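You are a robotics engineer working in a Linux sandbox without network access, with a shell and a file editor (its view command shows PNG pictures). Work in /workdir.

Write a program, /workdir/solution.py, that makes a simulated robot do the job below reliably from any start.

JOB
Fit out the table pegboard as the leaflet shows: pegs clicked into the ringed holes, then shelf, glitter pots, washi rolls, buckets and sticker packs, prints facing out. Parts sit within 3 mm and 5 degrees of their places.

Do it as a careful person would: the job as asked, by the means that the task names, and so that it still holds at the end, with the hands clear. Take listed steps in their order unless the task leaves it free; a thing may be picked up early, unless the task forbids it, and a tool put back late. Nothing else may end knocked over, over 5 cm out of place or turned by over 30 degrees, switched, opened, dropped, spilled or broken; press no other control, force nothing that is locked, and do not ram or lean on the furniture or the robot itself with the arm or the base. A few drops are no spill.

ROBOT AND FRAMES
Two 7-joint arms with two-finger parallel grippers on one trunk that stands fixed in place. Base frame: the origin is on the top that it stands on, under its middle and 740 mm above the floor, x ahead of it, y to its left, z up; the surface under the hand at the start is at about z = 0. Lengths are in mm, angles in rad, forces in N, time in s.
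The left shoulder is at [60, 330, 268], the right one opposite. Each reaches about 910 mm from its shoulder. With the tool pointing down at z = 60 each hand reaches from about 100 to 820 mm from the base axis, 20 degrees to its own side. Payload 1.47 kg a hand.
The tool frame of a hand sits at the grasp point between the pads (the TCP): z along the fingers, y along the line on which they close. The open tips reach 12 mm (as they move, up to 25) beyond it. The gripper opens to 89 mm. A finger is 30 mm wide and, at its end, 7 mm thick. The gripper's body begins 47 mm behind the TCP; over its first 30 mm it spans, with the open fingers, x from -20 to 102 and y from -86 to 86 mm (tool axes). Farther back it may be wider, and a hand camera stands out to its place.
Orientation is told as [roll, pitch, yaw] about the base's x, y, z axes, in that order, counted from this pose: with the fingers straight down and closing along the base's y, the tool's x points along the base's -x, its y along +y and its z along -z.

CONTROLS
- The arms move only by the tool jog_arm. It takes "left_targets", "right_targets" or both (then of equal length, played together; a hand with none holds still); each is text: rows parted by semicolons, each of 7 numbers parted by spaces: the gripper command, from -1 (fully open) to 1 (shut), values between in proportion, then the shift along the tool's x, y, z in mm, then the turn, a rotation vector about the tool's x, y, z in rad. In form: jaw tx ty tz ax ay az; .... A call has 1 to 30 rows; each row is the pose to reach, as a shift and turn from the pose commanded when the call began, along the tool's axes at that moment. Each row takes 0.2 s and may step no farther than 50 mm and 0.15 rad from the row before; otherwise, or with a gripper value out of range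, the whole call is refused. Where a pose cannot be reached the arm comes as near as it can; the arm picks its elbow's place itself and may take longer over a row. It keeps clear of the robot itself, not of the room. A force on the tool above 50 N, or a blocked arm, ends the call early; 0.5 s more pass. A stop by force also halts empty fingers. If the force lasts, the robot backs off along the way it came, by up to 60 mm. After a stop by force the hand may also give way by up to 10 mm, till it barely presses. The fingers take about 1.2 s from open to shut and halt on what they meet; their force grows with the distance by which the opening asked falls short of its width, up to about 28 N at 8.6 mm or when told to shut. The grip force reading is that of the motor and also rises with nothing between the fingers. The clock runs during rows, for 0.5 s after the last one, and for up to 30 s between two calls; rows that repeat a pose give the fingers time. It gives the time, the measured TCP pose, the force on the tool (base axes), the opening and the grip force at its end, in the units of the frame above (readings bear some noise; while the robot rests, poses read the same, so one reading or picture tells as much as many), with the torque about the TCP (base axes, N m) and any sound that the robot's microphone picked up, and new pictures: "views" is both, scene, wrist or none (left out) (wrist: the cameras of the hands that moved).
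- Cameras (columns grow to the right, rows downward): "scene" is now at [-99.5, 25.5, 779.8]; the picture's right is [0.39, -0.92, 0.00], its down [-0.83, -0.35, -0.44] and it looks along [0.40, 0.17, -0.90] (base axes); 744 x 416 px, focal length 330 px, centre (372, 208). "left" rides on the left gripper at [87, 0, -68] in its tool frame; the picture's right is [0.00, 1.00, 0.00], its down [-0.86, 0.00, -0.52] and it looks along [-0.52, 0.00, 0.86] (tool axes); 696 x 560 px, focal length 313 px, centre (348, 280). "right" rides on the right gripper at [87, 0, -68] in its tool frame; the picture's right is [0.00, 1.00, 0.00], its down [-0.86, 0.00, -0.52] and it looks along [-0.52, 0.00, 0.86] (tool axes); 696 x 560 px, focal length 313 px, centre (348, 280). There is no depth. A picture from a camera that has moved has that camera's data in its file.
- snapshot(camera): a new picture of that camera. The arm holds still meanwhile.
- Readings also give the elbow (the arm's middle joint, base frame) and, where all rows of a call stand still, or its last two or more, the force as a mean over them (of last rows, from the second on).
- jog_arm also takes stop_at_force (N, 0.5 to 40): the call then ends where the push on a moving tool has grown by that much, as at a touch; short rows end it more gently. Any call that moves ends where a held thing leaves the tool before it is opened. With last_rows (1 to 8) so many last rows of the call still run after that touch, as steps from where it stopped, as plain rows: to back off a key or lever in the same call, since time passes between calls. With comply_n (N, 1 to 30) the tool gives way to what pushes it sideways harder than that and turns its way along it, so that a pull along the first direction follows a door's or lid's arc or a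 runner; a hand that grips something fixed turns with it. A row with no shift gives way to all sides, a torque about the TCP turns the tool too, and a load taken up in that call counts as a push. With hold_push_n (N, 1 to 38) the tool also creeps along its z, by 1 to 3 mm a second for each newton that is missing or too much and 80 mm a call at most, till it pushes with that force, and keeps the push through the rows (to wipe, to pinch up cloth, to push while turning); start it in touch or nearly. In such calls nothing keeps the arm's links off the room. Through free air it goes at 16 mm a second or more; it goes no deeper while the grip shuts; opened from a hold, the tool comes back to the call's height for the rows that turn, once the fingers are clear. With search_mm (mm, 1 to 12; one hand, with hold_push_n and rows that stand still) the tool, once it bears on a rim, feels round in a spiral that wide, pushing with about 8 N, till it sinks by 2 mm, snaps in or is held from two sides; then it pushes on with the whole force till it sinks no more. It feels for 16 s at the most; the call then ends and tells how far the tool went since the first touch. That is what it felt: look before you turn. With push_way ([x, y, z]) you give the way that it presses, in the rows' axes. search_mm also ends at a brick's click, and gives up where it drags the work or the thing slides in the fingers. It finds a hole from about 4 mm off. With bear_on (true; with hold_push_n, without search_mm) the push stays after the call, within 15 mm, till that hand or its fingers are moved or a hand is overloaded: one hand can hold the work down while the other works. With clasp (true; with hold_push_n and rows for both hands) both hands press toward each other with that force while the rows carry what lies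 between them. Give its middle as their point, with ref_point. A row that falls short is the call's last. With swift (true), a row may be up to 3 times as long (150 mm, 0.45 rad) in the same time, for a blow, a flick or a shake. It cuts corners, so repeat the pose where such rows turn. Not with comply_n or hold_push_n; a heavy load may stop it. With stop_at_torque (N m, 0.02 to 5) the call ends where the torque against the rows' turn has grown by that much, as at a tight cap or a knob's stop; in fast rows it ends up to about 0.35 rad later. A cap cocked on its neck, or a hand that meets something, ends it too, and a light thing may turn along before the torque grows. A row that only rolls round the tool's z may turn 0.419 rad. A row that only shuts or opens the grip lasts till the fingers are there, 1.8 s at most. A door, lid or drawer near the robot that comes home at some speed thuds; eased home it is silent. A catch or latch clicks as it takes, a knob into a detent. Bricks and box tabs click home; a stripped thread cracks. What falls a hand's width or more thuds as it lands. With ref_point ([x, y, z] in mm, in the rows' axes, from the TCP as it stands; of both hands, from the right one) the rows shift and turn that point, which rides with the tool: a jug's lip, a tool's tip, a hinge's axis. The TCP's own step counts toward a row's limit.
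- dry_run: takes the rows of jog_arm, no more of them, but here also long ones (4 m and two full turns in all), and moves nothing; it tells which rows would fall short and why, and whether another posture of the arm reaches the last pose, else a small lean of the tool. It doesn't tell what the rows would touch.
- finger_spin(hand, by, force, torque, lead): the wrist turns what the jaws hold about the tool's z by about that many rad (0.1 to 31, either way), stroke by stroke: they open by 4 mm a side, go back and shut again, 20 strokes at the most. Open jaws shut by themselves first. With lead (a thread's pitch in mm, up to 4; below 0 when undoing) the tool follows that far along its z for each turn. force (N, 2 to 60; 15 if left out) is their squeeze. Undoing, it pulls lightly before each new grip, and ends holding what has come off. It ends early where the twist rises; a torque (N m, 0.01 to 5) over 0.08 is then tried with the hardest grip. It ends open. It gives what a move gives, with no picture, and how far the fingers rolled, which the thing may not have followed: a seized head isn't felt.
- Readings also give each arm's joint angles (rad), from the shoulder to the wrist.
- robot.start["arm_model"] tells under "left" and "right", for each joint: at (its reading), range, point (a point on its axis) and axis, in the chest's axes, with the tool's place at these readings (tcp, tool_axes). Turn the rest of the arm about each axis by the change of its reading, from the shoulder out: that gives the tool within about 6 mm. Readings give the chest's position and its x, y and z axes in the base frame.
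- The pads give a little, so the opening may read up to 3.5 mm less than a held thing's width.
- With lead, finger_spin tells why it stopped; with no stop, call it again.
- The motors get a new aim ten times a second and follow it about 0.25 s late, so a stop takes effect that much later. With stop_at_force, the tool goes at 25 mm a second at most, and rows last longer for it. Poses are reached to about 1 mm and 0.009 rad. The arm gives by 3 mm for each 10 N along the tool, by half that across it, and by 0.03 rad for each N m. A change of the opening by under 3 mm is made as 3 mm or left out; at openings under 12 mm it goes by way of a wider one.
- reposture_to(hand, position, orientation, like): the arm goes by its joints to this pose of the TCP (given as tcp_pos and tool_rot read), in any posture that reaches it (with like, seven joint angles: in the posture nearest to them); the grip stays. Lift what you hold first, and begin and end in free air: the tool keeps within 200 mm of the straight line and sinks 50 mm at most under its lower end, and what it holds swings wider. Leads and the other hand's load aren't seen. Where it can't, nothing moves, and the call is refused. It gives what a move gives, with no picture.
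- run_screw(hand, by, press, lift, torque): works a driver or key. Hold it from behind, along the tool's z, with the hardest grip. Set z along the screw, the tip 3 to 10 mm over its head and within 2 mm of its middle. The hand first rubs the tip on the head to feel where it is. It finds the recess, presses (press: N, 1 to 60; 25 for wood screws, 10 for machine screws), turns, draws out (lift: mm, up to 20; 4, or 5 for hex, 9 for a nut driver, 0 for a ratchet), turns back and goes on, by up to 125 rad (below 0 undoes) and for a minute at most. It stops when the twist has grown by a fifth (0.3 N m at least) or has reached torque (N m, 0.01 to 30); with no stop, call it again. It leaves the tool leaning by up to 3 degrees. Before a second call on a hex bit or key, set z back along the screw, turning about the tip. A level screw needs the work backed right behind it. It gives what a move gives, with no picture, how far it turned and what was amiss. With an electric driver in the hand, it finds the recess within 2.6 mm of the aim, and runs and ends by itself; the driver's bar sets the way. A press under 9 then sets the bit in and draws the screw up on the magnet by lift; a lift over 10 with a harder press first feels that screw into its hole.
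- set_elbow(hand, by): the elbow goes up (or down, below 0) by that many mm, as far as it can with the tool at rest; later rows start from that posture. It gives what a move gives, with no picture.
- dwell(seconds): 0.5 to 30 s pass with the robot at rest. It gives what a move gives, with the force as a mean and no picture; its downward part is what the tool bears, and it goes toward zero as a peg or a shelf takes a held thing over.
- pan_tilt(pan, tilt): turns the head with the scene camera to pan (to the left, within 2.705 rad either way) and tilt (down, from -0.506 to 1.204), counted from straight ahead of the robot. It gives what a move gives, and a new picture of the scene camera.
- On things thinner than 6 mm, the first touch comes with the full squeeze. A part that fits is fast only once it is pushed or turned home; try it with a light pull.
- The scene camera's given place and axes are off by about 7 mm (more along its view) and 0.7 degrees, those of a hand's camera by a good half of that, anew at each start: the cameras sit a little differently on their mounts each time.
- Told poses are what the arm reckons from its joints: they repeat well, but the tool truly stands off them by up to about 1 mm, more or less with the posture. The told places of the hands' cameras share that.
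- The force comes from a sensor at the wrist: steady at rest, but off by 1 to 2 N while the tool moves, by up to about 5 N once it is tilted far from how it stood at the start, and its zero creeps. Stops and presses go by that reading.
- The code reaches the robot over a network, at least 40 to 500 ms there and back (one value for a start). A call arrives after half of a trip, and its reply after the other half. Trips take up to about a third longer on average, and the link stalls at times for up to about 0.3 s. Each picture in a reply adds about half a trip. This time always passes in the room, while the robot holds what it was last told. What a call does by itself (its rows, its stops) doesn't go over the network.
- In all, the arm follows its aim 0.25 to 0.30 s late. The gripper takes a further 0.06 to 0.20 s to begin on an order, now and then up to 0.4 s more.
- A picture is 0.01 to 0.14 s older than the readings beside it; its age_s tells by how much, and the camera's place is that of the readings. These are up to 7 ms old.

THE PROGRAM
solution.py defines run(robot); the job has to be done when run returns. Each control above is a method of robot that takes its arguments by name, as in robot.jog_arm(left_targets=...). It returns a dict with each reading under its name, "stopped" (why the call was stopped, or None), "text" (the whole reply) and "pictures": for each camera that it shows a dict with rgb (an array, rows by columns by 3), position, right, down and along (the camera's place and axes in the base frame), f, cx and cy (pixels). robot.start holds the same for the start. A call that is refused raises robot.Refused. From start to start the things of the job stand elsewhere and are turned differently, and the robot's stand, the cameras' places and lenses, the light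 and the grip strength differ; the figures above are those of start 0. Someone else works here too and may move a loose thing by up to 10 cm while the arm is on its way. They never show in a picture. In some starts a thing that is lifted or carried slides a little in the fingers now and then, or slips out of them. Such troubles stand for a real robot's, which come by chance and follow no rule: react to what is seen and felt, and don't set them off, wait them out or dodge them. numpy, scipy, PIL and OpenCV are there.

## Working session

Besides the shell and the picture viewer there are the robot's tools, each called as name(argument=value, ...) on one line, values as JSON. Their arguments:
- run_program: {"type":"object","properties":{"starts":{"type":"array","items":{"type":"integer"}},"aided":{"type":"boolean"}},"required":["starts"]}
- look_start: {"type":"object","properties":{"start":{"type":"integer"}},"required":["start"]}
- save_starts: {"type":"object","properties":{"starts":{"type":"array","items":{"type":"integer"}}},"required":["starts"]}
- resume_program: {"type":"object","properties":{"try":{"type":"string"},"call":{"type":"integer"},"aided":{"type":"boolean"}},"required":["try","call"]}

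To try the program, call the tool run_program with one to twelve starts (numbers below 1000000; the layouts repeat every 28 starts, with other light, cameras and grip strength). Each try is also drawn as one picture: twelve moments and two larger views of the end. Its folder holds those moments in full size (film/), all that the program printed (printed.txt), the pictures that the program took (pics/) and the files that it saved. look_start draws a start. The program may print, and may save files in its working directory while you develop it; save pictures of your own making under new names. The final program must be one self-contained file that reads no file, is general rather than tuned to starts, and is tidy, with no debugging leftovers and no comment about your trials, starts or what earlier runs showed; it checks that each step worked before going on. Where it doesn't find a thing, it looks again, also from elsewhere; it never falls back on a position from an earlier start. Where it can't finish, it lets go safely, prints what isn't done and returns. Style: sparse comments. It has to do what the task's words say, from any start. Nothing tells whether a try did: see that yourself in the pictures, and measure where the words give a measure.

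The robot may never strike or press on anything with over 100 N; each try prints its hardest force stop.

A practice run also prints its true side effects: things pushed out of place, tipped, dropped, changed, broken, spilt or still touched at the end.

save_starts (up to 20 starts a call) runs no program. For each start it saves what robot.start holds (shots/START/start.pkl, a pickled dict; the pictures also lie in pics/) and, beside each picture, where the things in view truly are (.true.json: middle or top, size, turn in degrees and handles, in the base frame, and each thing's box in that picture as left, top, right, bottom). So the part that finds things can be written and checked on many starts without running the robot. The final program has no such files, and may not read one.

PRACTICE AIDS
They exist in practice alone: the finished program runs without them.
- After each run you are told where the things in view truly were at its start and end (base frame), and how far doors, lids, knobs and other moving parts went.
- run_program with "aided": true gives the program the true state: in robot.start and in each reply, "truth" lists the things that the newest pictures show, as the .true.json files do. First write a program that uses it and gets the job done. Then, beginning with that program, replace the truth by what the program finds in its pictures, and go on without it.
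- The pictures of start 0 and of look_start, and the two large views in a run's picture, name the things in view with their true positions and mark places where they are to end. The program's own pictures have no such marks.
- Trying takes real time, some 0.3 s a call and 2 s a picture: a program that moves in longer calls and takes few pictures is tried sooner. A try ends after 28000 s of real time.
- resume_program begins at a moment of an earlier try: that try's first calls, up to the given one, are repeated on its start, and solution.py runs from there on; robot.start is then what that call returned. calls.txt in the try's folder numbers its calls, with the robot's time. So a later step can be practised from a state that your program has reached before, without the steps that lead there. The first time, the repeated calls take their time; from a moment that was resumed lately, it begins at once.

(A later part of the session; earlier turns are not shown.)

```bash
cd /workdir && cat parts/50_sight.py
```

```text
# ---------------------------------------------------------------- seeing

# hue and its tolerance in degrees, saturation range, brightness range (white is 1)
COLOURS = {
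    "white": (0, 360, 0.0, 0.25, 0.5, 9), "dark": (0, 360, 0.0, 1.1, 0.0, 0.5), "yellow": (48, 14, 0.5, 1.1, 0.4, 9),
    "teal": (165, 30, 0.3, 1.1, 0.07, 9), "wood": (32, 8, 0.28, 0.82, 0.16, 9), "core": (0, 360, 0.0, 0.38, 0.4, 9),
    "gold": (37, 11, 0.76, 1.1, 0.14, 9), "pink": (340, 16, 0.3, 1.1, 0.14, 9), "blue": (220, 18, 0.5, 1.1, 0.1, 9),
    "black": (0, 360, 0.0, 1.1, 0.0, 0.22), "red": (3, 13, 0.5, 1.1, 0.09, 9), "vivid": (0, 360, 0.5, 1.1, 0.2, 9),
}
CELL = 4


def within(value, low, high, soft):
    return np.clip(np.minimum(value - low, high - value) / soft + 1, 0, 1)


def sample(image, uv):
    flat = (uv.reshape(-1, 2) - 0.5).astype(np.float32)
    flat = np.vstack([flat, np.zeros((-len(flat) % 1024 + 1024, 2), np.float32)]).reshape(-1, 1024, 2)
    values = cv2.remap(image, flat, None, cv2.INTER_LINEAR, borderMode=cv2.BORDER_REPLICATE)
    return values.reshape((-1,) + image.shape[2:])[:uv.size // 2].reshape(uv.shape[:-1] + image.shape[2:])


class View:
    """One picture with the pose of its camera, and what of it the robot hides."""

    def __init__(self, picture, camera, mount, white, body):
        self.camera, self.trust = camera, 0.33
        self.told = frame(picture["position"], picture["along"], np.array(picture["right"], float))
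        self.pose = self.told @ mount
        self.f, self.centre = picture["f"], np.array([picture["cx"], picture["cy"]], float)
        self.rgb = np.asarray(picture["rgb"])[..., :3]
        self.size = np.array(self.rgb.shape[1::-1])
        smooth = cv2.GaussianBlur(self.rgb.astype(np.float32), (0, 0), 0.7)
        self.slopes = [cv2.Sobel(smooth, cv2.CV_32F, i, 1 - i, ksize=3, scale=0.125) for i in (1, 0)]
        self.level = cv2.GaussianBlur(smooth.max(2), (0, 0), 2.0) + 30
        self.grain = self.grain_of(0.8, 0.03)
        self.balance(white)
        self.body_depth = self.depth_of(placed(inv(self.pose), body))
        if camera in HANDS:
            self.body_depth[int(0.89 * len(self.body_depth)):] = 0

    def grain_of(self, blur, faint):
        """The direction of the edges, as a doubled angle, times how clear they are."""
        gx, gy = (g / self.level[..., None] for g in self.slopes)
        xx, xy, yy = (cv2.GaussianBlur((a * b).sum(2), (0, 0), blur) for a, b in ((gx, gx), (gx, gy), (gy, gy)))
        return np.dstack([xx - yy, 2 * xy]) / (xx + yy + faint ** 2)[..., None]

    def softened(self):
        view = copy.copy(self)
        view.grain = self.grain_of(2.6, 0.025)
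        return view

    def sketch(self):
        """A light copy that serves to match outlines only."""
        view = copy.copy(self)
        del view.rgb, view.slopes, view.level, view.hsv, view.tints
        return view

    def wary(self, colour, solids=()):
        """A copy in which a colour counts for less where the solids show, and for next to nothing where it is out of sight."""
        view, depth = copy.copy(self), cast(self.pose[:3, 3], self.rays(2) @ self.pose[:3, :3].T, solids, 0.5)
        view.tints = {**self.tints, colour: self.tint(colour) * (1 - 0.5 * cv2.resize(np.float32(depth < 1e3), tuple(self.size)))}
        view.trust = 0.03
        return view

    def rays(self, cell):
        u, v = np.meshgrid(*(np.arange(0, n, cell) + cell / 2 for n in self.size))
        return unit(np.dstack([(u - self.centre[0]) / self.f, (v - self.centre[1]) / self.f, np.ones_like(u)]))

    def balance(self, white=None):
        smooth = cv2.GaussianBlur(self.rgb.astype(np.float32), (0, 0), 0.8)
        if white is None:
            least = smooth.min(2)
            white = np.median(smooth[(least > np.percentile(least, 75)) & (least <= np.percentile(least, 92))], 0)
        self.hsv = cv2.cvtColor(smooth / np.float32(white), cv2.COLOR_RGB2HSV)
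        contrast = self.level / cv2.blur(self.level, (41, 41))
        self.tints = {"dim": within(contrast, 0, 0.9, 0.12), "light": within(contrast, 1.05, 9, 0.12)}

    def depth_of(self, balls):
        rays = self.rays(CELL).astype(np.float32)
        balls = balls[(balls[:, 2] > -balls[:, 3] / 2) & (norm(balls[:, :3], axis=1) > balls[:, 3] + 22)].astype(np.float32)
        along = rays @ balls[:, :3].T
        hit = ((balls[:, :3] ** 2).sum(1) - along ** 2 < (balls[:, 3] + 1.5) ** 2) & (along > 0)
        return np.where(hit, along - 25, 1e4).min(2, initial=1e4)

    def tint(self, name):
        if name not in self.tints:
            hue, spread, pale, deep, dim, bright = COLOURS[name]
            h, s, v = np.moveaxis(self.hsv, 2, 0)
            self.tints[name] = (within(wrap(h - hue, 360), -spread, spread, 8) * within(s, pale, deep, 0.1)
                                * within(np.sqrt(v), np.sqrt(dim), np.sqrt(bright), 0.1)).astype(np.float32)
        return self.tints[name]

    def pixels(self, points):
        return self.centre + self.f * points[..., :2] / np.maximum(points[..., 2:], 1)

    def shows(self, points, uv):
        """Whether points (camera frame) are in the picture and not behind the robot."""
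        cell = (np.clip(uv, 0, self.size - 1) / CELL).astype(int)
        inside = (uv > 4).all(-1) & (uv < self.size - 4).all(-1) & (points[..., 2] > 20)
        return inside & (norm(points, axis=-1) < self.body_depth[cell[..., 1], cell[..., 0]])

    def sees(self, points):
        points = apply(inv(self.pose), points)
        return self.shows(points, self.pixels(points))

    def covered(self, points, solids):
        """Whether solids lie between points (base frame) and the camera."""
        to_eye = self.pose[:3, 3] - points
        return cast(points + 6 * unit(to_eye), unit(to_eye), solids) < norm(to_eye, axis=-1) - 31

    def trace(self, shape, T):
        """The outline of a shape at poses T (camera frame): its points, pixels, normals and what is in sight."""
        local, tangents, facing = shape.outline(-np.einsum("nji,nj->ni", T[:, :3, :3], T[:, :3, 3]))
        points = apply(T, local)
        uv = self.pixels(points)
        way = unit(self.pixels(points + tangents @ np.swapaxes(T[:, :3, :3], 1, 2)) - uv)
        return local, points, uv, way[..., ::-1] * (1, -1), facing & self.shows(points, uv)

    def outline_match(self, shape, poses, solids=()):
        _, points, uv, normal, seen = self.trace(shape, inv(self.pose) @ poses)
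        if solids:
            seen &= ~self.covered(apply(self.pose, points), solids)
        grain = sample(self.grain, uv)
        match = grain[..., 0] * (normal[..., 0] ** 2 - normal[..., 1] ** 2) + 2 * grain[..., 1] * normal.prod(-1)
        return np.array([(np.maximum(match, 0) ** 2 * seen).mean(1), seen.mean(1)])

    def colour_match(self, shape, colour, poses, solids=()):
        """For each of the shape's colours, how much of it is right and how much is in sight."""
        T, sums = inv(self.pose) @ poses, []
        for label, rows in shape.patches.items():
            name, points = label.split()[0], apply(T, rows[:, :3])
            uv = self.pixels(points)
            seen = self.shows(points, uv) & (np.einsum("nij,pj,npi->np", T[:, :3, :3], rows[:, 3:], unit(points), optimize=True) < -0.25)
            if solids:
                seen &= ~self.covered(apply(self.pose, points), solids)
            match = sample(self.tint(colour if name in ("own", "other") else name), uv)
            sums.append([((1 - match if name == "other" else match) * seen).mean(1), seen.mean(1)])
        return np.array(sums)

    def edge_offsets(self, uv, normal, reach):
        """How far along each normal the likeliest edge lies (pixels), and how clear it is."""
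        steps = np.linspace(-1, 1, 21)
        way = normal[..., ::-1] * (1, -1)
        at = uv[:, None, None] + (normal * reach[:, None])[:, None, None] * steps[:, None, None] + way[:, None, None] * [[-1.3], [0], [1.3]]
        slope = sum(sample(g, at).mean(2) * normal[:, i, None, None] for i, g in enumerate(self.slopes))
        slope = norm(slope, axis=2)
        strength = slope / sample(self.level, uv)[:, None]
        strength = strength / (strength + 0.03)
        peaks = (slope[:, 1:-1] >= slope[:, :-2]) & (slope[:, 1:-1] > slope[:, 2:])
        merit = peaks * strength[:, 1:-1] ** 2 * np.exp(-steps[1:-1] ** 2)
        n, k = np.arange(len(uv)), merit.argmax(1) + 1
        before, top, after = slope[n, k - 1], slope[n, k], slope[n, k + 1]
        fraction = np.clip(0.5 * (before - after) / (before - 2 * top + after - 1e-9), -0.5, 0.5)
        return (steps[k] + fraction * 0.1) * reach, strength[n, k] ** 2 * peaks.any(1)


def nudge(x):
    return shift(x[:3]) @ turn(x[3:])


def adjust(sights, sigma, reaches, solids=(), start=0.0):
    """Values x, spread by sigma about zero, that lay outlines on edges. A sight is (view, shape, x -> pose in the camera)."""
    sigma = np.array(sigma, float)
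    x, hidden = start / sigma, {}
    for reach in reaches:
        rows = []
        for n, (view, shape, place) in enumerate(sights):
            T = place(x * sigma)
            local, points, uv, normal, seen = (v[0] for v in view.trace(shape, T[None]))
            if n not in hidden:
                hidden[n] = view.covered(apply(view.pose, points), solids)
            local, points, uv, normal = (v[seen & ~hidden[n]] for v in (local, points, uv, normal))
            if len(uv) < 4:
                continue
            span = np.maximum(reach * view.f / points[:, 2], 2.0)
            offset, clear = view.edge_offsets(uv, normal, span)
            slopes = [((view.pixels(apply(place((x + d) * sigma), local)) - uv) * normal).sum(1) * 100 for d in np.eye(len(x)) / 100]
            rows.append(np.column_stack([offset, clear * min(1, 120 / len(uv)), span, *slopes]))
        if not rows:
            break
        rows = np.vstack(rows)
        offset, clear, span, J = *rows[:, :3].T, rows[:, 3:]
        step = 0 * x
        for scale in (0.6, 0.4, 0.3, 0.25):
            weight = clear / (1 + ((offset - J @ step) / (scale * span)) ** 2) ** 2
            step = np.linalg.solve(J.T * weight @ J + np.eye(len(x)), J.T * weight @ offset - x)
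        x = x + step
    return x * sigma


def fit(shape, pose, views, sigma, axes=np.eye(4), reaches=(5, 3, 1.5, 0.8, 0.8), solids=(), start=None):
    """The pose near the given one that suits the views best; sigma is its spread along and about the given axes."""
    pivot = shift(pose[:3, 3] - axes[:3, 3]) @ axes

    def changed(x):
        return pivot @ nudge(x) @ inv(pivot) @ pose

    sights = [(view, shape, lambda x, view=view: inv(view.pose) @ changed(x)) for view in views]
    first = np.eye(4) if start is None else inv(pivot) @ start @ inv(pose) @ pivot
    return changed(adjust(sights, sigma, reaches, solids, np.r_[first[:3, 3], rotvec_of(first)]))


def colour_scores(shape, colour, poses, views, solids=()):
    right, seen = np.swapaxes(sum(view.colour_match(shape, colour, poses, solids) for view in views), 0, 1)
    unseen = np.array([[0.7 if isinstance(shape, Kind) and label != "own" else views[0].trust] for label in shape.patches])
    return (right + 0.03 * unseen) / (seen + 0.03)


def outline_score(shape, poses, views, solids=()):
    right, seen = sum(view.outline_match(shape, poses, solids) for view in views)
    return right / (seen + 0.04)


def likeness(shape, colour, poses, views, outline=True, solids=()):
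    """How well a thing at each pose explains the views, by its colours and its outline: 0 to 1."""
    scores = []
    for some in np.array_split(poses, len(poses) // 4000 + 1):
        score = colour_scores(shape, colour, some, views, solids).prod(0) ** (1 / len(shape.patches))
        scores.append(np.sqrt(score * outline_score(shape, some, views, solids)) if outline else score)
    return np.concatenate(scores)


def swivelled(shape, pose, views, solids, span=30):
    """The pose, for a bucket with its turn read from the handle."""
    if shape is not BUCKET:
        return pose
    poses = pose @ np.array([turn(Z * a * DEG) for a in range(-span, span + 1)])
    pose = poses[outline_score(HANDLE, poses, views, solids).argmax()]
    return fit(BUCKET, pose, views, (1, 1, 1, 0.01, 0.01, 0.04), pose, (1.2, 0.8, 0.8), solids)


def jitter(poses, sigma, copies, random, axes=np.eye(4)):
    poses = np.repeat(poses, copies, 0)
    noise = random.normal(0, 1, (len(poses), 6)) * sigma
    noise[::copies] = 0
    poses[:, :3, 3] += noise[:, :3] @ axes[:3, :3].T
    poses[:, :3, :3] = Rotation.from_rotvec(noise[:, 3:] @ axes[:3, :3].T).as_matrix() @ poses[:, :3, :3]
    return poses


def locate(shape, colour, seeds, views, sigma, solids=(), count=1):
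    """The likeliest poses near any of the seeds, as (likeness, pose), best first."""
    random, sigma = np.random.default_rng(0), np.array(sigma, float)
    poses = seeds[np.argsort(-likeness(shape, colour, seeds, views, False))[:900]]
    for keep, scale in ((150, 0.6), (60, 0.3), (200, 0)):
        poses = poses[np.argsort(-likeness(shape, colour, poses, views))[:keep]]
        if scale:
            poses = jitter(poses, sigma * scale, 6, random)
    found = []
    while len(poses) and len(found) < count:
        pose = fit(shape, poses[0], views, sigma, reaches=(3, 2, 1.2, 0.8, 0.8), solids=solids)
        found.append((likeness(shape, colour, pose[None], views, True, solids)[0], pose))
        apart = norm(apply(poses, shape.edges[::7, :3]).mean(1) - apply(poses[0], shape.edges[::7, :3]).mean(0), axis=1)
        poses = poses[apart > 8]
    return sorted(found, key=lambda f: -f[0])


def relocate(shape, colour, pose, views, sigma, axes=np.eye(4), solids=(), count=900):
    """(likeness, pose) of a thing that is thought to be at pose, give or take sigma."""
    seeds = jitter(pose[None], np.array(sigma), count, np.random.default_rng(0), axes)
    starts = seeds[np.argsort(-likeness(shape, colour, seeds, views))[:4]]
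    poses = np.array([fit(shape, pose, views, sigma, axes, reaches, solids, start)
                      for start, reaches in [(pose, (4, 2.5, 1.5, 0.8, 0.8))] + [(T, (2, 1.2, 0.8, 0.8)) for T in starts]])
    scores = [likeness(shape, colour, T[None], views, True, solids)[0] for T in poses]
    return max(scores), swivelled(shape, poses[np.argmax(scores)], views, solids)


def retrace(kind, colour, pose, views, spreads, axes, solids):
    """The pose of a thing that may have moved by any of the spreads; the farther, the better the views must bear it out."""
    random, poses = np.random.default_rng(0), []
    for sigma in spreads:
        seeds = jitter(pose[None], sigma, 1200, random, axes)
        for start in (pose, *seeds[np.argsort(-likeness(kind, colour, seeds, views))[:3]]):
            poses.append(kind.aligned(fit(kind, pose, views, sigma, axes, (2, 1.2, 0.8, 0.8), solids, start), pose))

    def merit(T):
        colours = 0.3 + 0.7 * colour_scores(kind, colour, T[None], views, solids).mean()
        distance, angle = gap(T, pose)
        return np.sqrt(colours * outline_score(kind, T[None], views, solids)[0]) - (0.015 if len(views) > 1 else 0.045) * np.log1p((distance ** 2 + (angle / DEG) ** 2) / 2.25)

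    best = max(poses, key=merit)
    return swivelled(kind, best, views, solids, 12) if merit(best) > 0.38 else pose


def spread_over(xs, ys, zs, yaws, rest=np.eye(4)):
    grid = np.array(list(itertools.product(xs, ys, zs)), float).reshape(-1, 3)
    poses = np.tile(np.array([turn(Z * yaw) @ rest for yaw in yaws]), (len(grid), 1, 1))
    poses[:, :3, 3] += np.repeat(grid, len(yaws), 0)
    return poses
```

```bash
cd /workdir && cat parts/60_eyes.py parts/70_stock.py
```

```text
# ---------------------------------------------------------------- looking

SIGHT_TILT = turn(-X * 12 * DEG)
BOARD_SPREAD = np.array([8, 8, 4, 0.002, 0.002, 0.05])


def towards(azimuth, elevation):
    return heading(azimuth * DEG) * np.cos(elevation * DEG) + Z * np.sin(elevation * DEG)


class Eyes:
    """Takes pictures, and knows the board and how the hands' cameras truly sit."""

    def __init__(self, rig):
        self.rig = rig
        self.mount = dict.fromkeys(("scene", *HANDS), np.eye(4))
        self.white = dict.fromkeys(("scene", *HANDS))
        self.told = {}
        for hand in HANDS:
            picture = rig.now["pictures"][hand]
            self.told[hand] = inv(rig.tool(hand)) @ frame(picture["position"], picture["along"], np.array(picture["right"], float))
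        self.board, self.sightings = None, []

    def view(self, camera, picture=None):
        if picture is None:
            self.rig.come_to_rest()
            picture = self.rig.call("snapshot", camera=camera)["pictures"][camera]
        body = np.vstack([self.rig.body(hand, balls=hand_balls(self.rig.opening(hand))) for hand in HANDS])
        return View(picture, camera, self.mount[camera], self.white[camera], body)

    def aim(self, hand, target, eyes, costs=0.0, rolls=range(0, 360, 45), opening=None):
        """The easiest move that shows the target to the hand's camera from one of the given places."""
        paths, prices = [], []
        for eye, cost in zip(eyes, np.zeros(len(eyes)) + costs):
            upright = frame(eye, target - eye, np.cross(target - eye, Z + 0.01 * X))
            for roll in rolls:
                paths.append([upright @ turn(Z * roll * DEG) @ SIGHT_TILT @ inv(self.told[hand])])
                prices.append(cost)
        return self.rig.choose(hand, paths, hand_balls(opening or self.rig.opening(hand)), 25, costs=np.array(prices))

    def look(self, move, opening=0):
        if move is None:
            raise Trouble("no place to look from")
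        self.rig.travel(move.hand, move.first, move.path[0])
        if self.rig.opening(move.hand) < opening - 10:
            self.rig.jog(move.hand, opening=opening)
        return self.view(move.hand)

    def look_from(self, target, elevations, distance=340.0, azimuths=range(0, 360, 30), hands=None, unlike=()):
        """A picture of a spot by the hand that is nearer to it: unhindered, from a side unlike some views', best from the first elevation."""
        rig, options = self.rig, list(itertools.product(azimuths, elevations))
        ways = np.array([towards(*option) for option in options])
        spots = target + np.vstack([10 * Z, 10 * Z + 25 * ring_of(4)])
        hidden = cast(spots[:, None], ways, rig.room(("floors", "unknown")) + TRUNK + list(COLUMN.values()))
        costs = abs(elevations[0] - np.array(options)[:, 1]) / 20 + 6 * ((hidden > 0) & (hidden < distance)).mean(0)
        for view in unlike:
            costs += 25 * np.maximum(ways @ unit(view.pose[:3, 3] - target) - 0.75, 0)
        for hand in hands or sorted(HANDS, key=lambda h: norm(SHOULDER[h] - target) - 120 * rig.parked(OTHER[h])):
            try:
                rig.make_way(hand)
                return self.look(self.aim(hand, target, target + ways * distance, costs, opening=FULL_OPEN), FULL_OPEN)
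            except Trouble:
                continue
        return None

    def look_beside(self, hand):
        """A second picture from a short way to the side, for depth."""
        rig, tool = self.rig, self.rig.tool(hand)
        sides = sorted((1, -1), key=lambda s: s * tool[0, 1])
        for side, (aside, up) in itertools.product(sides, ((80, 0), (80, 35), (55, 0), (55, 50))):
            T = shift(up * Z) @ tool @ shift(side * aside * Y)
            if rig.hand_room(line([tool, T])[2:], rig.tool_balls(hand)).min() > 10 and rig.can_follow(hand, [T]):
                rig.jog(hand, [T])
                view = self.view(hand)
                rig.jog(hand, [tool])
                return view
        return None

    def look_across(self, hand, points, hiders):
        """A picture, by the other hand, of points that lie at this hand's fingers."""
        rig, target = self.rig, points.mean(0)
        ways = np.array([towards(a, e) for a in range(116, 245, 16) for e in (12, 26, 40, 54, 68)])
        rays = columns((points[:, None] + ways[:, None, None] * np.r_[8:60:7, 60:230:20][:, None]).reshape(-1, 3), 0)
        rays = rays.reshape(len(ways), len(points), -1, 4)
        body = rig.body(hand, balls=hand_balls(rig.opening(hand)))
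        hidden = np.array([np.minimum(ball_gap(some, body) - 3, clearance(some, hiders)) < 0 for some in rays]).mean(1)
        costs = 5 * hidden + 5 * np.maximum(0.65 - abs(ways @ rig.tool(hand)[:3, 1]), 0)
        nearness = ways @ unit(SHOULDER[OTHER[hand]] - target)
        for chosen in (costs < costs.min() + 3, (hidden < 0.6) & (nearness > np.median(nearness)), hidden < 0.6):
            options = list(itertools.product(np.flatnonzero(chosen), (230, 320, 430)))
            try:
                if options:
                    return self.look(self.aim(OTHER[hand], target, [target + ways[n] * d for n, d in options], [costs[n] + d / 120 for n, d in options]))
            except Trouble:
                continue
        return None

    def put_board(self, pose):
        self.board = pose
        self.rig.over_table = apply(pose, OVER_TABLE)
        self.rig.solids["board"], self.rig.solids["feet"] = BOARD.at(pose)[:1], BOARD.at(pose)[1:]
        self.rig.solids["surroundings"] = [(pose @ T, half, False) for T, half, _ in (BACK_WALL, LEAFLET, CLOTHES)]

    def find_board(self):
        seeds = spread_over(np.arange(440, 700, 8), np.arange(-400, 600, 8), [LOWEST_ROW], np.array([-8, 0, 8]) * DEG)
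        picture = self.rig.now["pictures"]["scene"]
        for pan in (0.0, 0.4, -0.4, None):
            likely, pose = locate(BOARD_AFAR, "yellow", seeds, [self.view("scene", picture)], BOARD_SPREAD)[0]
            if likely > 0.4:
                pose[2, 3] = LOWEST_ROW
                return self.put_board(pose)
            if pan is None:
                raise Trouble("the pegboard was not found")
            picture = self.rig.call("pan_tilt", pan=pan, tilt=1.0)["pictures"]["scene"]

    def sight(self, view, guess=None, hiders=()):
        """Where a hand's view shows the board. Each good sighting betters the board's pose and the cameras' mounts."""
        guess = self.board if guess is None else guess
        holes = apply(guess, HOLES)
        seen = view.sees(holes) & (unit(holes - view.pose[:3, 3]) @ guess[:3, 0] > 0.25) & ~view.covered(holes, hiders)
        if seen.sum() < 5:
            return None
        pose = fit(BOARD, guess, [view], (3, 3, 3, 0.01, 0.01, 0.01), guess, (3, 2, 1.2, 0.8, 0.8), hiders)
        if likeness(BOARD, None, pose[None], [view], True, hiders)[0] < 0.45:
            return None
        in_camera = inv(view.pose) @ pose
        focus = np.average(HOLES[seen], 0, norm(holes[seen] - view.pose[:3, 3], axis=1) ** -4)
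        self.sightings.append((view.camera, view.told, in_camera, focus))
        self.calibrate()
        view.pose = view.told @ self.mount[view.camera]
        return view.pose @ in_camera

    def anchor(self, view, hiders):
        """Sets a view right by the board that it shows; returns what takes true poses to those that its arm tells."""
        board = self.sight(view, hiders=hiders)
        error = np.eye(4) if board is None else board @ inv(self.board)
        view.pose = inv(error) @ view.pose
        return error

    def calibrate(self):
        start = shift((*self.board[:2, 3], LOWEST_ROW))
        sigma = np.r_[200, 200, 0.3, 0.0005, 0.0005, 0.1, np.tile([2.5, 2.5, 3.5, 0.005, 0.005, 0.005], 2)]

        def unpack(x):
            board, left, right = map(nudge, (x * sigma).reshape(3, 6))
            return start @ board, {"left": left, "right": right}

        def misses(x):
            board, mount = unpack(x)
            errors = np.array([inv(board) @ told @ mount[hand] @ in_camera for hand, told, in_camera, _ in self.sightings])
            shifts = [apply(error, focus) - focus for error, (*_, focus) in zip(errors, self.sightings)]
            return np.r_[np.ravel(shifts) / 0.6, rotvec_of(errors).ravel() / 0.002, x]

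        board, mount = unpack(least_squares(misses, np.zeros(18), loss="soft_l1", f_scale=2, x_scale="jac", ftol=1e-4).x)
        self.put_board(board)
        self.mount.update(mount)

    def study_board(self, hand):
        """Looks at the board from unlike poses, and takes white from its stripes."""
        target = apply(self.board, hole(3, 1.4))
        target[1] += np.clip(SHOULDER[hand][1] - target[1], -90, 90)
        shades, views = [], []
        for azimuth, elevation, rolls in ((215, 25, (-70, -90)), (180, 40, (0, 180)), (145, 25, (70, 90)), (180, 25, (0, 45, -45)), (180, 55, (0, 180))):
            options = list(itertools.product((0, 15, -15, 30, -30, 50, -50), (0, 15, 30), (260, 330, 420)))
            eyes = [target + towards(azimuth + a, elevation + e) * d for a, e, d in options]
            costs = [abs(a) / 15 + e / 20 + (d - 260) / 100 for a, e, d in options]
            try:
                view = self.look(self.aim(hand, target, eyes, costs, rolls))
            except Trouble:
                continue
            seeds = self.board @ spread_over(np.arange(-28, 29, 4), np.arange(-168, 169, 4), (-5, 0, 5), [0])
            pose = self.sight(view, locate(BOARD, None, seeds, [view], (4, 4, 4, 0.01, 0.01, 0.02))[0][1])
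            if pose is not None:
                views.append(view.sketch())
                spots = apply(pose, BOARD.patches["white"][:, :3])
                shades.append(sample(view.rgb, view.pixels(apply(inv(view.pose), spots[view.sees(spots)]))))
            if len(shades) == 3:
                break
        if not shades:
            raise Trouble(f"the {hand} camera does not see the pegboard")
        self.white[hand] = np.median(np.vstack(shades), 0)
        return views



# ---------------------------------------------------------------- what lies where

class Thing:
    """Something on the table. A part has a place: its pose on the board, or on the shelf for a pot."""

    def __init__(self, name, kind, colour=None, place=None, needs=()):
        self.name, self.kind, self.colour, self.place, self.needs = name, kind, colour, place, needs
        self.pose = self.last_seen = self.socket = None
        self.fallen = self.hung = self.done = False
        self.misses = self.mends = self.searches = self.slides = self.troubles = 0
        self.doubted = []
        self.trouble = "what it rests on is not in place"


def leaflet():
    """The parts, step by step."""
    def on(column, row, out, up, pose):
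        return shift(hole(column, row) + (-out, 0, up)) @ pose

    across = turn(-Z * np.pi / 2)
    pegs = {ring: Thing(f"peg {n + 1}", PEG, "wood", on(*ring, PEG_OUT - 42.5, 0, OUT_OF_BOARD)) for n, ring in enumerate(RINGED)}
    shelf = Thing("shelf", SHELF, "wood", on(1, 2, 32, 9.5, across), [pegs[0, 2], pegs[2, 2]])
    pots = [Thing(f"{colour} pot", POT, colour, shift((x, 0, 24.5)), [shelf]) for colour, x in (("gold", -60), ("pink", 0), ("blue", 60))]
    rolls = [Thing(f"{colour} roll", ROLL, colour, on(n, 0, 32.5, -8.8, OUT_OF_BOARD), [pegs[n, 0]])
             for n, colour in enumerate(("black", "pink", "teal"))]
    buckets = [Thing(f"{colour} bucket", BUCKET, colour, on(n, 1, 44.3, -39, across), [pegs[n, 1]]) for colour, n in (("teal", 4), ("red", 6))]
    packs = [Thing(f"{name} pack", PACK, colour, on(n, 3, 29.7, -35.5, across), [pegs[n, 3]])
             for name, colour, n in (("star", "black", 4), ("dot", "white", 6))]
    return [*pegs.values(), shelf, *pots, *rolls, *buckets, *packs]


PEG_OUT, BLOCK_SURE, IN_SIGHT = 66.6, 0.5, 0.45
RESTING = np.array([4, 4, 0.3, 0.006, 0.006, 0.1])
LEANING = np.array([4, 4, 2.5, 0.04, 0.04, 0.1])
FALLEN = np.array([4, 4, 3, 0.08, 0.08, 0.1])


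class Stock:
    """Finds the things on the table and keeps the model of the room up to date."""

    def __init__(self, rig, eyes):
        self.rig, self.eyes = rig, eyes
        self.trays = self.peg_tray, self.rack_tray = Thing("peg tray", PEG_TRAY, "wood"), Thing("rack tray", RACK_TRAY, "wood")
        self.parts, self.first_views = leaflet(), []
        self.shelf = self.of(SHELF)[0]
        for peg, socket in zip(self.of(PEG), SOCKETS):
            peg.socket = socket

    def of(self, kind):
        return [part for part in self.parts if part.kind is kind]

    def in_block(self):
        return [part for part in self.parts if part.socket is not None]

    def hemmed_in(self, part):
        """Whether a part has fallen among the pegs that stand in the block."""
        return part.fallen and part.pose is not None and any(peg.pose is not None and gap(peg.pose, part.pose)[0] < 70 for peg in self.in_block())

    def goal(self, part):
        return (self.shelf.pose if part.kind is POT else self.eyes.board) @ part.place

    def note(self, thing, pose):
        """Records where a thing is; None for one that is in the hand or lost."""
        thing.pose = pose
        thing.last_seen = thing.last_seen if pose is None else pose[:3, 3]
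        self.rig.solids[thing.name] = [] if pose is None else thing.kind.at(pose)
        self.rig.solids["floors"] = [TABLE] + [box(t.pose, (*TRAY_INSIDE * 2, TRAY_FLOOR * 2)) for t in self.trays if t.pose is not None]
        if thing is self.peg_tray:
            for peg in self.in_block():
                self.note(peg, None if pose is None else pose @ peg.socket)

    def doubt(self, part):
        """What was taken for a fallen part may be something else, and a socket may be empty."""
        if part.fallen or part.socket is not None and part.troubles > 2:
            part.doubted.append(part.pose[:3, 3])
            part.socket = None
            self.note(part, None)

    def floor(self, points):
        height = np.zeros(len(points))
        for tray in self.trays:
            if tray.pose is not None:
                height[(abs(apply(inv(tray.pose), points)[:, :2]) < TRAY_INSIDE).all(1)] = TRAY_FLOOR
        if self.peg_tray.pose is not None:
            height[(abs(apply(inv(self.peg_tray.pose @ BLOCK), points)[:, :2]) < 60).all(1)] = BLOCK_TOP
        return height

    def hiders(self, *things):
        """What may stand between a camera and the things; only one that has fallen gets behind a tray's parts or the board."""
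        low = () if any(thing.fallen for thing in things) else ("board", "feet", *(tray.name for tray in self.trays))
        return self.rig.room(("floors", "surroundings", "unknown", *low, *(thing.name for thing in things)))

    def spots(self, spacing, around=None, radius=None):
        """A grid over the top in front of the board, off the robot and the fixed things."""
        points = np.array(list(itertools.product(np.arange(-630, 0, spacing), np.arange(-640, 570, spacing), [-LOWEST_ROW])))
        points = apply(self.eyes.board, points)
        keep = points[:, 0] > -60
        if around is not None:
            keep &= norm(points[:, :2] - around[:2], axis=1) < radius
        fixed = TRUNK[:1] + list(COLUMN.values()) + self.rig.solids["surroundings"]
        return points[keep & (clearance(columns(points + 20 * Z, 0)[:, None], fixed) > 0)]

    def seeds(self, thing, around=None, radius=None):
        """The poses in which a thing may stand."""
        kind, special = thing.kind, []
        if kind is PACK and self.rack_tray.pose is not None:
            leans = [turn(Z * yaw) @ turn(-X * 7 * DEG) @ shift(47.5 * Z) for yaw in (0, np.pi)]
            special = [self.rack_tray.pose @ RACK @ shift((x, y, 0)) @ T for x in range(-80, 81, 4) for y in (-3, 0, 3) for T in leans]
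        if kind is PEG and self.peg_tray.pose is not None:
            special = [self.peg_tray.pose @ socket @ T for socket in SOCKETS for T in ASKEW if not any(socket is peg.socket for peg in self.in_block())]
        rests, points = np.reshape(kind.rests, (-1, 4, 4)), self.spots(kind.spacing, around, radius)
        if thing not in self.trays and len(points):
            points[:, 2] = self.floor(points)
            points = points[clearance(columns(points + 14 * Z, 0)[:, None], self.hiders(thing)) > 0]
        poses = np.tile(rests, (len(points), 1, 1))
        poses[:, :3, 3] += np.repeat(points, len(rests), 0)
        return np.vstack([poses, np.reshape(special, (-1, 4, 4))])

    @staticmethod
    def spread(thing):
        return FALLEN if thing.fallen else LEANING if thing.kind in (SHELF, PACK) else RESTING

    def matches(self, thing, seeds, views, count):
        """(likeness, how much of it is in sight, pose) for the best fits of a thing near the seeds."""
        kind, hiders, spread = thing.kind, self.hiders(thing), self.spread(thing)
        for likely, pose in locate(kind, thing.colour, seeds, views, spread, hiders, count) if len(seeds) and views else []:
            if kind is BUCKET:
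                likely, pose = relocate(kind, thing.colour, swivelled(kind, pose, views, hiders, 90), views, spread / 2, solids=hiders)
            if self.has_room(thing, pose):
                yield likely, sum(view.outline_match(kind, pose[None], hiders)[1, 0] for view in views), pose

    def find(self, thing, views, around=None, radius=None, surer=0.0):
        """Looks for a standing thing in the views; notes it and says so where it is found."""
        for likely, seen, pose in self.matches(thing, self.seeds(thing, around, radius), views, 3):
            if likely > thing.kind.sure + surer and seen > IN_SIGHT:
                self.note(thing, pose)
                return True
        return False

    def has_room(self, thing, pose):
        solids = self.rig.room(("floors", "surroundings", "unknown", thing.name, *(tray.name for tray in self.trays)))
        return thing in self.trays or thing.kind is PACK and thing.fallen or (clearance(placed(pose, thing.kind.load * (1, 1, 1, 0.4))[:, None], solids) < 0).mean() < 0.25

    def missing(self):
        things = [*self.trays, self.shelf, *self.of(ROLL), *self.of(BUCKET), *self.of(POT), *self.of(PACK)]
        return [thing for thing in things if thing.pose is None]

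    def sweep(self, things, views, looks):
        """Looks over more and more of the table till the things are found."""
        unseen = self.spots(50)
        for look in range(looks + 1):
            things = [thing for thing in things if not self.find(thing, views)]
            if not things or look == looks:
                break
            shown = sum(view.sees(unseen) / np.maximum(norm(unseen - view.pose[:3, 3], axis=1) / 400, 1) ** 4 for view in views)
            need = np.exp(-2 * shown - (norm(apply(inv(self.eyes.board), unseen)[:, :2] + (300, 0), axis=1) / 520) ** 4)
            target = unseen[(np.exp(-(norm(unseen[:, None] - unseen, axis=2) / 110) ** 2) @ need).argmax()]
            view = self.eyes.look_from(target, (70, 55, 88))
            views += filter(None, [view])
            unseen = unseen if view else unseen[norm(unseen - target, axis=1) > 120]

    def survey(self):
        rig, eyes = self.rig, self.eyes
        eyes.find_board()
        rig.solids["unknown"] = [box(shift((400, 0, 0)), (900, 3000, 230))]
        views = []
        for hand in ("right", "left"):
            rig.make_way(hand)
            self.first_views += eyes.study_board(hand)
            for out in (190, 400):
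                target = apply(eyes.board, (-out, 260 * SIDE[hand], 15 - LOWEST_ROW))
                views += filter(None, [eyes.look_from(target, (88, 75, 62), hands=[hand])])
        for view in views + self.first_views:
            view.pose = view.told @ eyes.mount[view.camera]
        self.sweep(self.missing(), views, 5)
        self.first_views += [view.sketch() for view in views]
        del rig.solids["unknown"]

    def seek(self, thing):
        """Looks for a lost thing, or for the tray of a peg that is not in its socket."""
        thing = thing if thing.socket is None else self.peg_tray
        self.note(thing, None)
        if thing.searches < 3 and thing in self.trays:
            views = [self.eyes.look_from(thing.last_seen, elevations) for elevations in ((88, 75, 62), (55, 45, 65)) if thing.last_seen is not None]
            self.sweep([thing], list(filter(None, views)), 5)
        elif thing.searches < 3:
            thing.fallen = True
            self.note(thing, Hunt(self, thing).run())
        if thing.pose is None:
            thing.searches += 1
            raise Impasse("it is not to be found")
        if thing.kind is PEG and self.peg_tray.pose is not None:
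            thing.socket = next((s for s in SOCKETS if norm((self.peg_tray.pose @ s - thing.pose)[:3, 3]) < 6), None)
            thing.fallen = thing.socket is None

    def review(self, views, closely=False):
        """Looks afresh for the loose things that the views should show well, but do not; closely, it fits the others anew."""
        for thing in (*self.trays, *self.parts):
            if thing.pose is None or thing.hung or thing.socket is not None:
                continue
            kind, hiders, points, before = thing.kind, self.hiders(thing), apply(thing.pose, thing.kind.edges[::2, :3]), thing.pose
            shares = [(view.sees(points) & ~view.covered(points, hiders)).mean() * (norm((view.pose - before)[:3, 3]) < 380) for view in views]
            good = [view for view, share in zip(views, shares) if share > (0.4 if closely else 0.8)]
            was = likeness(kind, thing.colour, before[None], good, True, hiders)[0] if good else 1
            if good and (closely or was < 0.4):
                likely, pose = relocate(kind, thing.colour, before, good, self.spread(thing), solids=hiders, count=400)
                if likely > max(was + 0.04, kind.sure + 0.05):
                    self.note(thing, pose)
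                elif likely < 0.4 and max(shares) > 0.8 and not self.find(thing, views, before[:3, 3], 170, 0.1) and thing not in self.trays:
                    self.note(thing, None)
                    fallen, thing.fallen = thing.fallen, True
                    lead = max(Hunt(self, thing, views).leads(), default=NO_LEAD)
                    thing.fallen, pose = (True, lead.pose) if lead.merit > kind.sure + 0.12 else (fallen, before)
                    self.note(thing, pose)

    def confirm_block(self, views):
        sockets = [inv(BLOCK) @ peg.socket for peg in self.in_block()]
        whole = Shape([rectangle(120, 120, BLOCK_TOP, 14)] + [moved(T, PEG.edges[:14]) for T in sockets],
                      {"wood": np.vstack([moved(T, PEG.patches["own"][6:]) for T in sockets])},
                      tubes=[np.c_[apply(T, PEG.tubes[3:, :3]), PEG.tubes[3:, 3:]] for T in sockets])
        likely, pose = relocate(whole, None, self.peg_tray.pose @ BLOCK, views, (2.5, 2.5, 0.4, 0.004, 0.004, 0.02),
                                solids=self.hiders(*self.in_block()))
        if likely > BLOCK_SURE:
            self.note(self.peg_tray, pose @ inv(BLOCK))
        return likely > BLOCK_SURE

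    def levelled(self, part, likely, pose, views):
        """The pose of a fallen part, set flat on the floor where the views allow it."""
        kind, hiders, pose = part.kind, self.hiders(part), part.kind.squared(pose)
        rest = max((T for stand in kind.stands for T in stand @ kind.twins), key=lambda T: T[2, :3] @ pose[2, :3])
        flat = turn(np.cross(pose[:3, :3] @ rest[2, :3], Z)) @ pose
        flat[:3, 3] = *pose[:2, 3], self.floor(pose[None, :3, 3])[0] + rest[2, 3]
        if rest[2, :3] @ pose[2, :3] < np.cos(6 * DEG) or abs(flat - pose)[2, 3] > 3:
            return pose
        flat = fit(kind, flat, views, RESTING * (0.5, 0.5, 0.3, 0.2, 0.2, 0.4), reaches=(2, 1.2, 0.8, 0.8), solids=hiders)
        return flat if likeness(kind, part.colour, flat[None], views, True, hiders)[0] > likely - 0.04 else pose

    def confirm(self, part, views):
        """Fits a loose part afresh in close views; False where it is not there."""
        if part.socket is not None:
            return self.confirm_block(views)
        likely, pose = relocate(part.kind, part.colour, part.pose, views, self.spread(part) * 0.6, solids=self.hiders(part))
        if likely > part.kind.sure - 0.1:
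            self.note(part, self.levelled(part, likely, pose, views) if part.fallen else pose)
        return likely > part.kind.sure - 0.1
```

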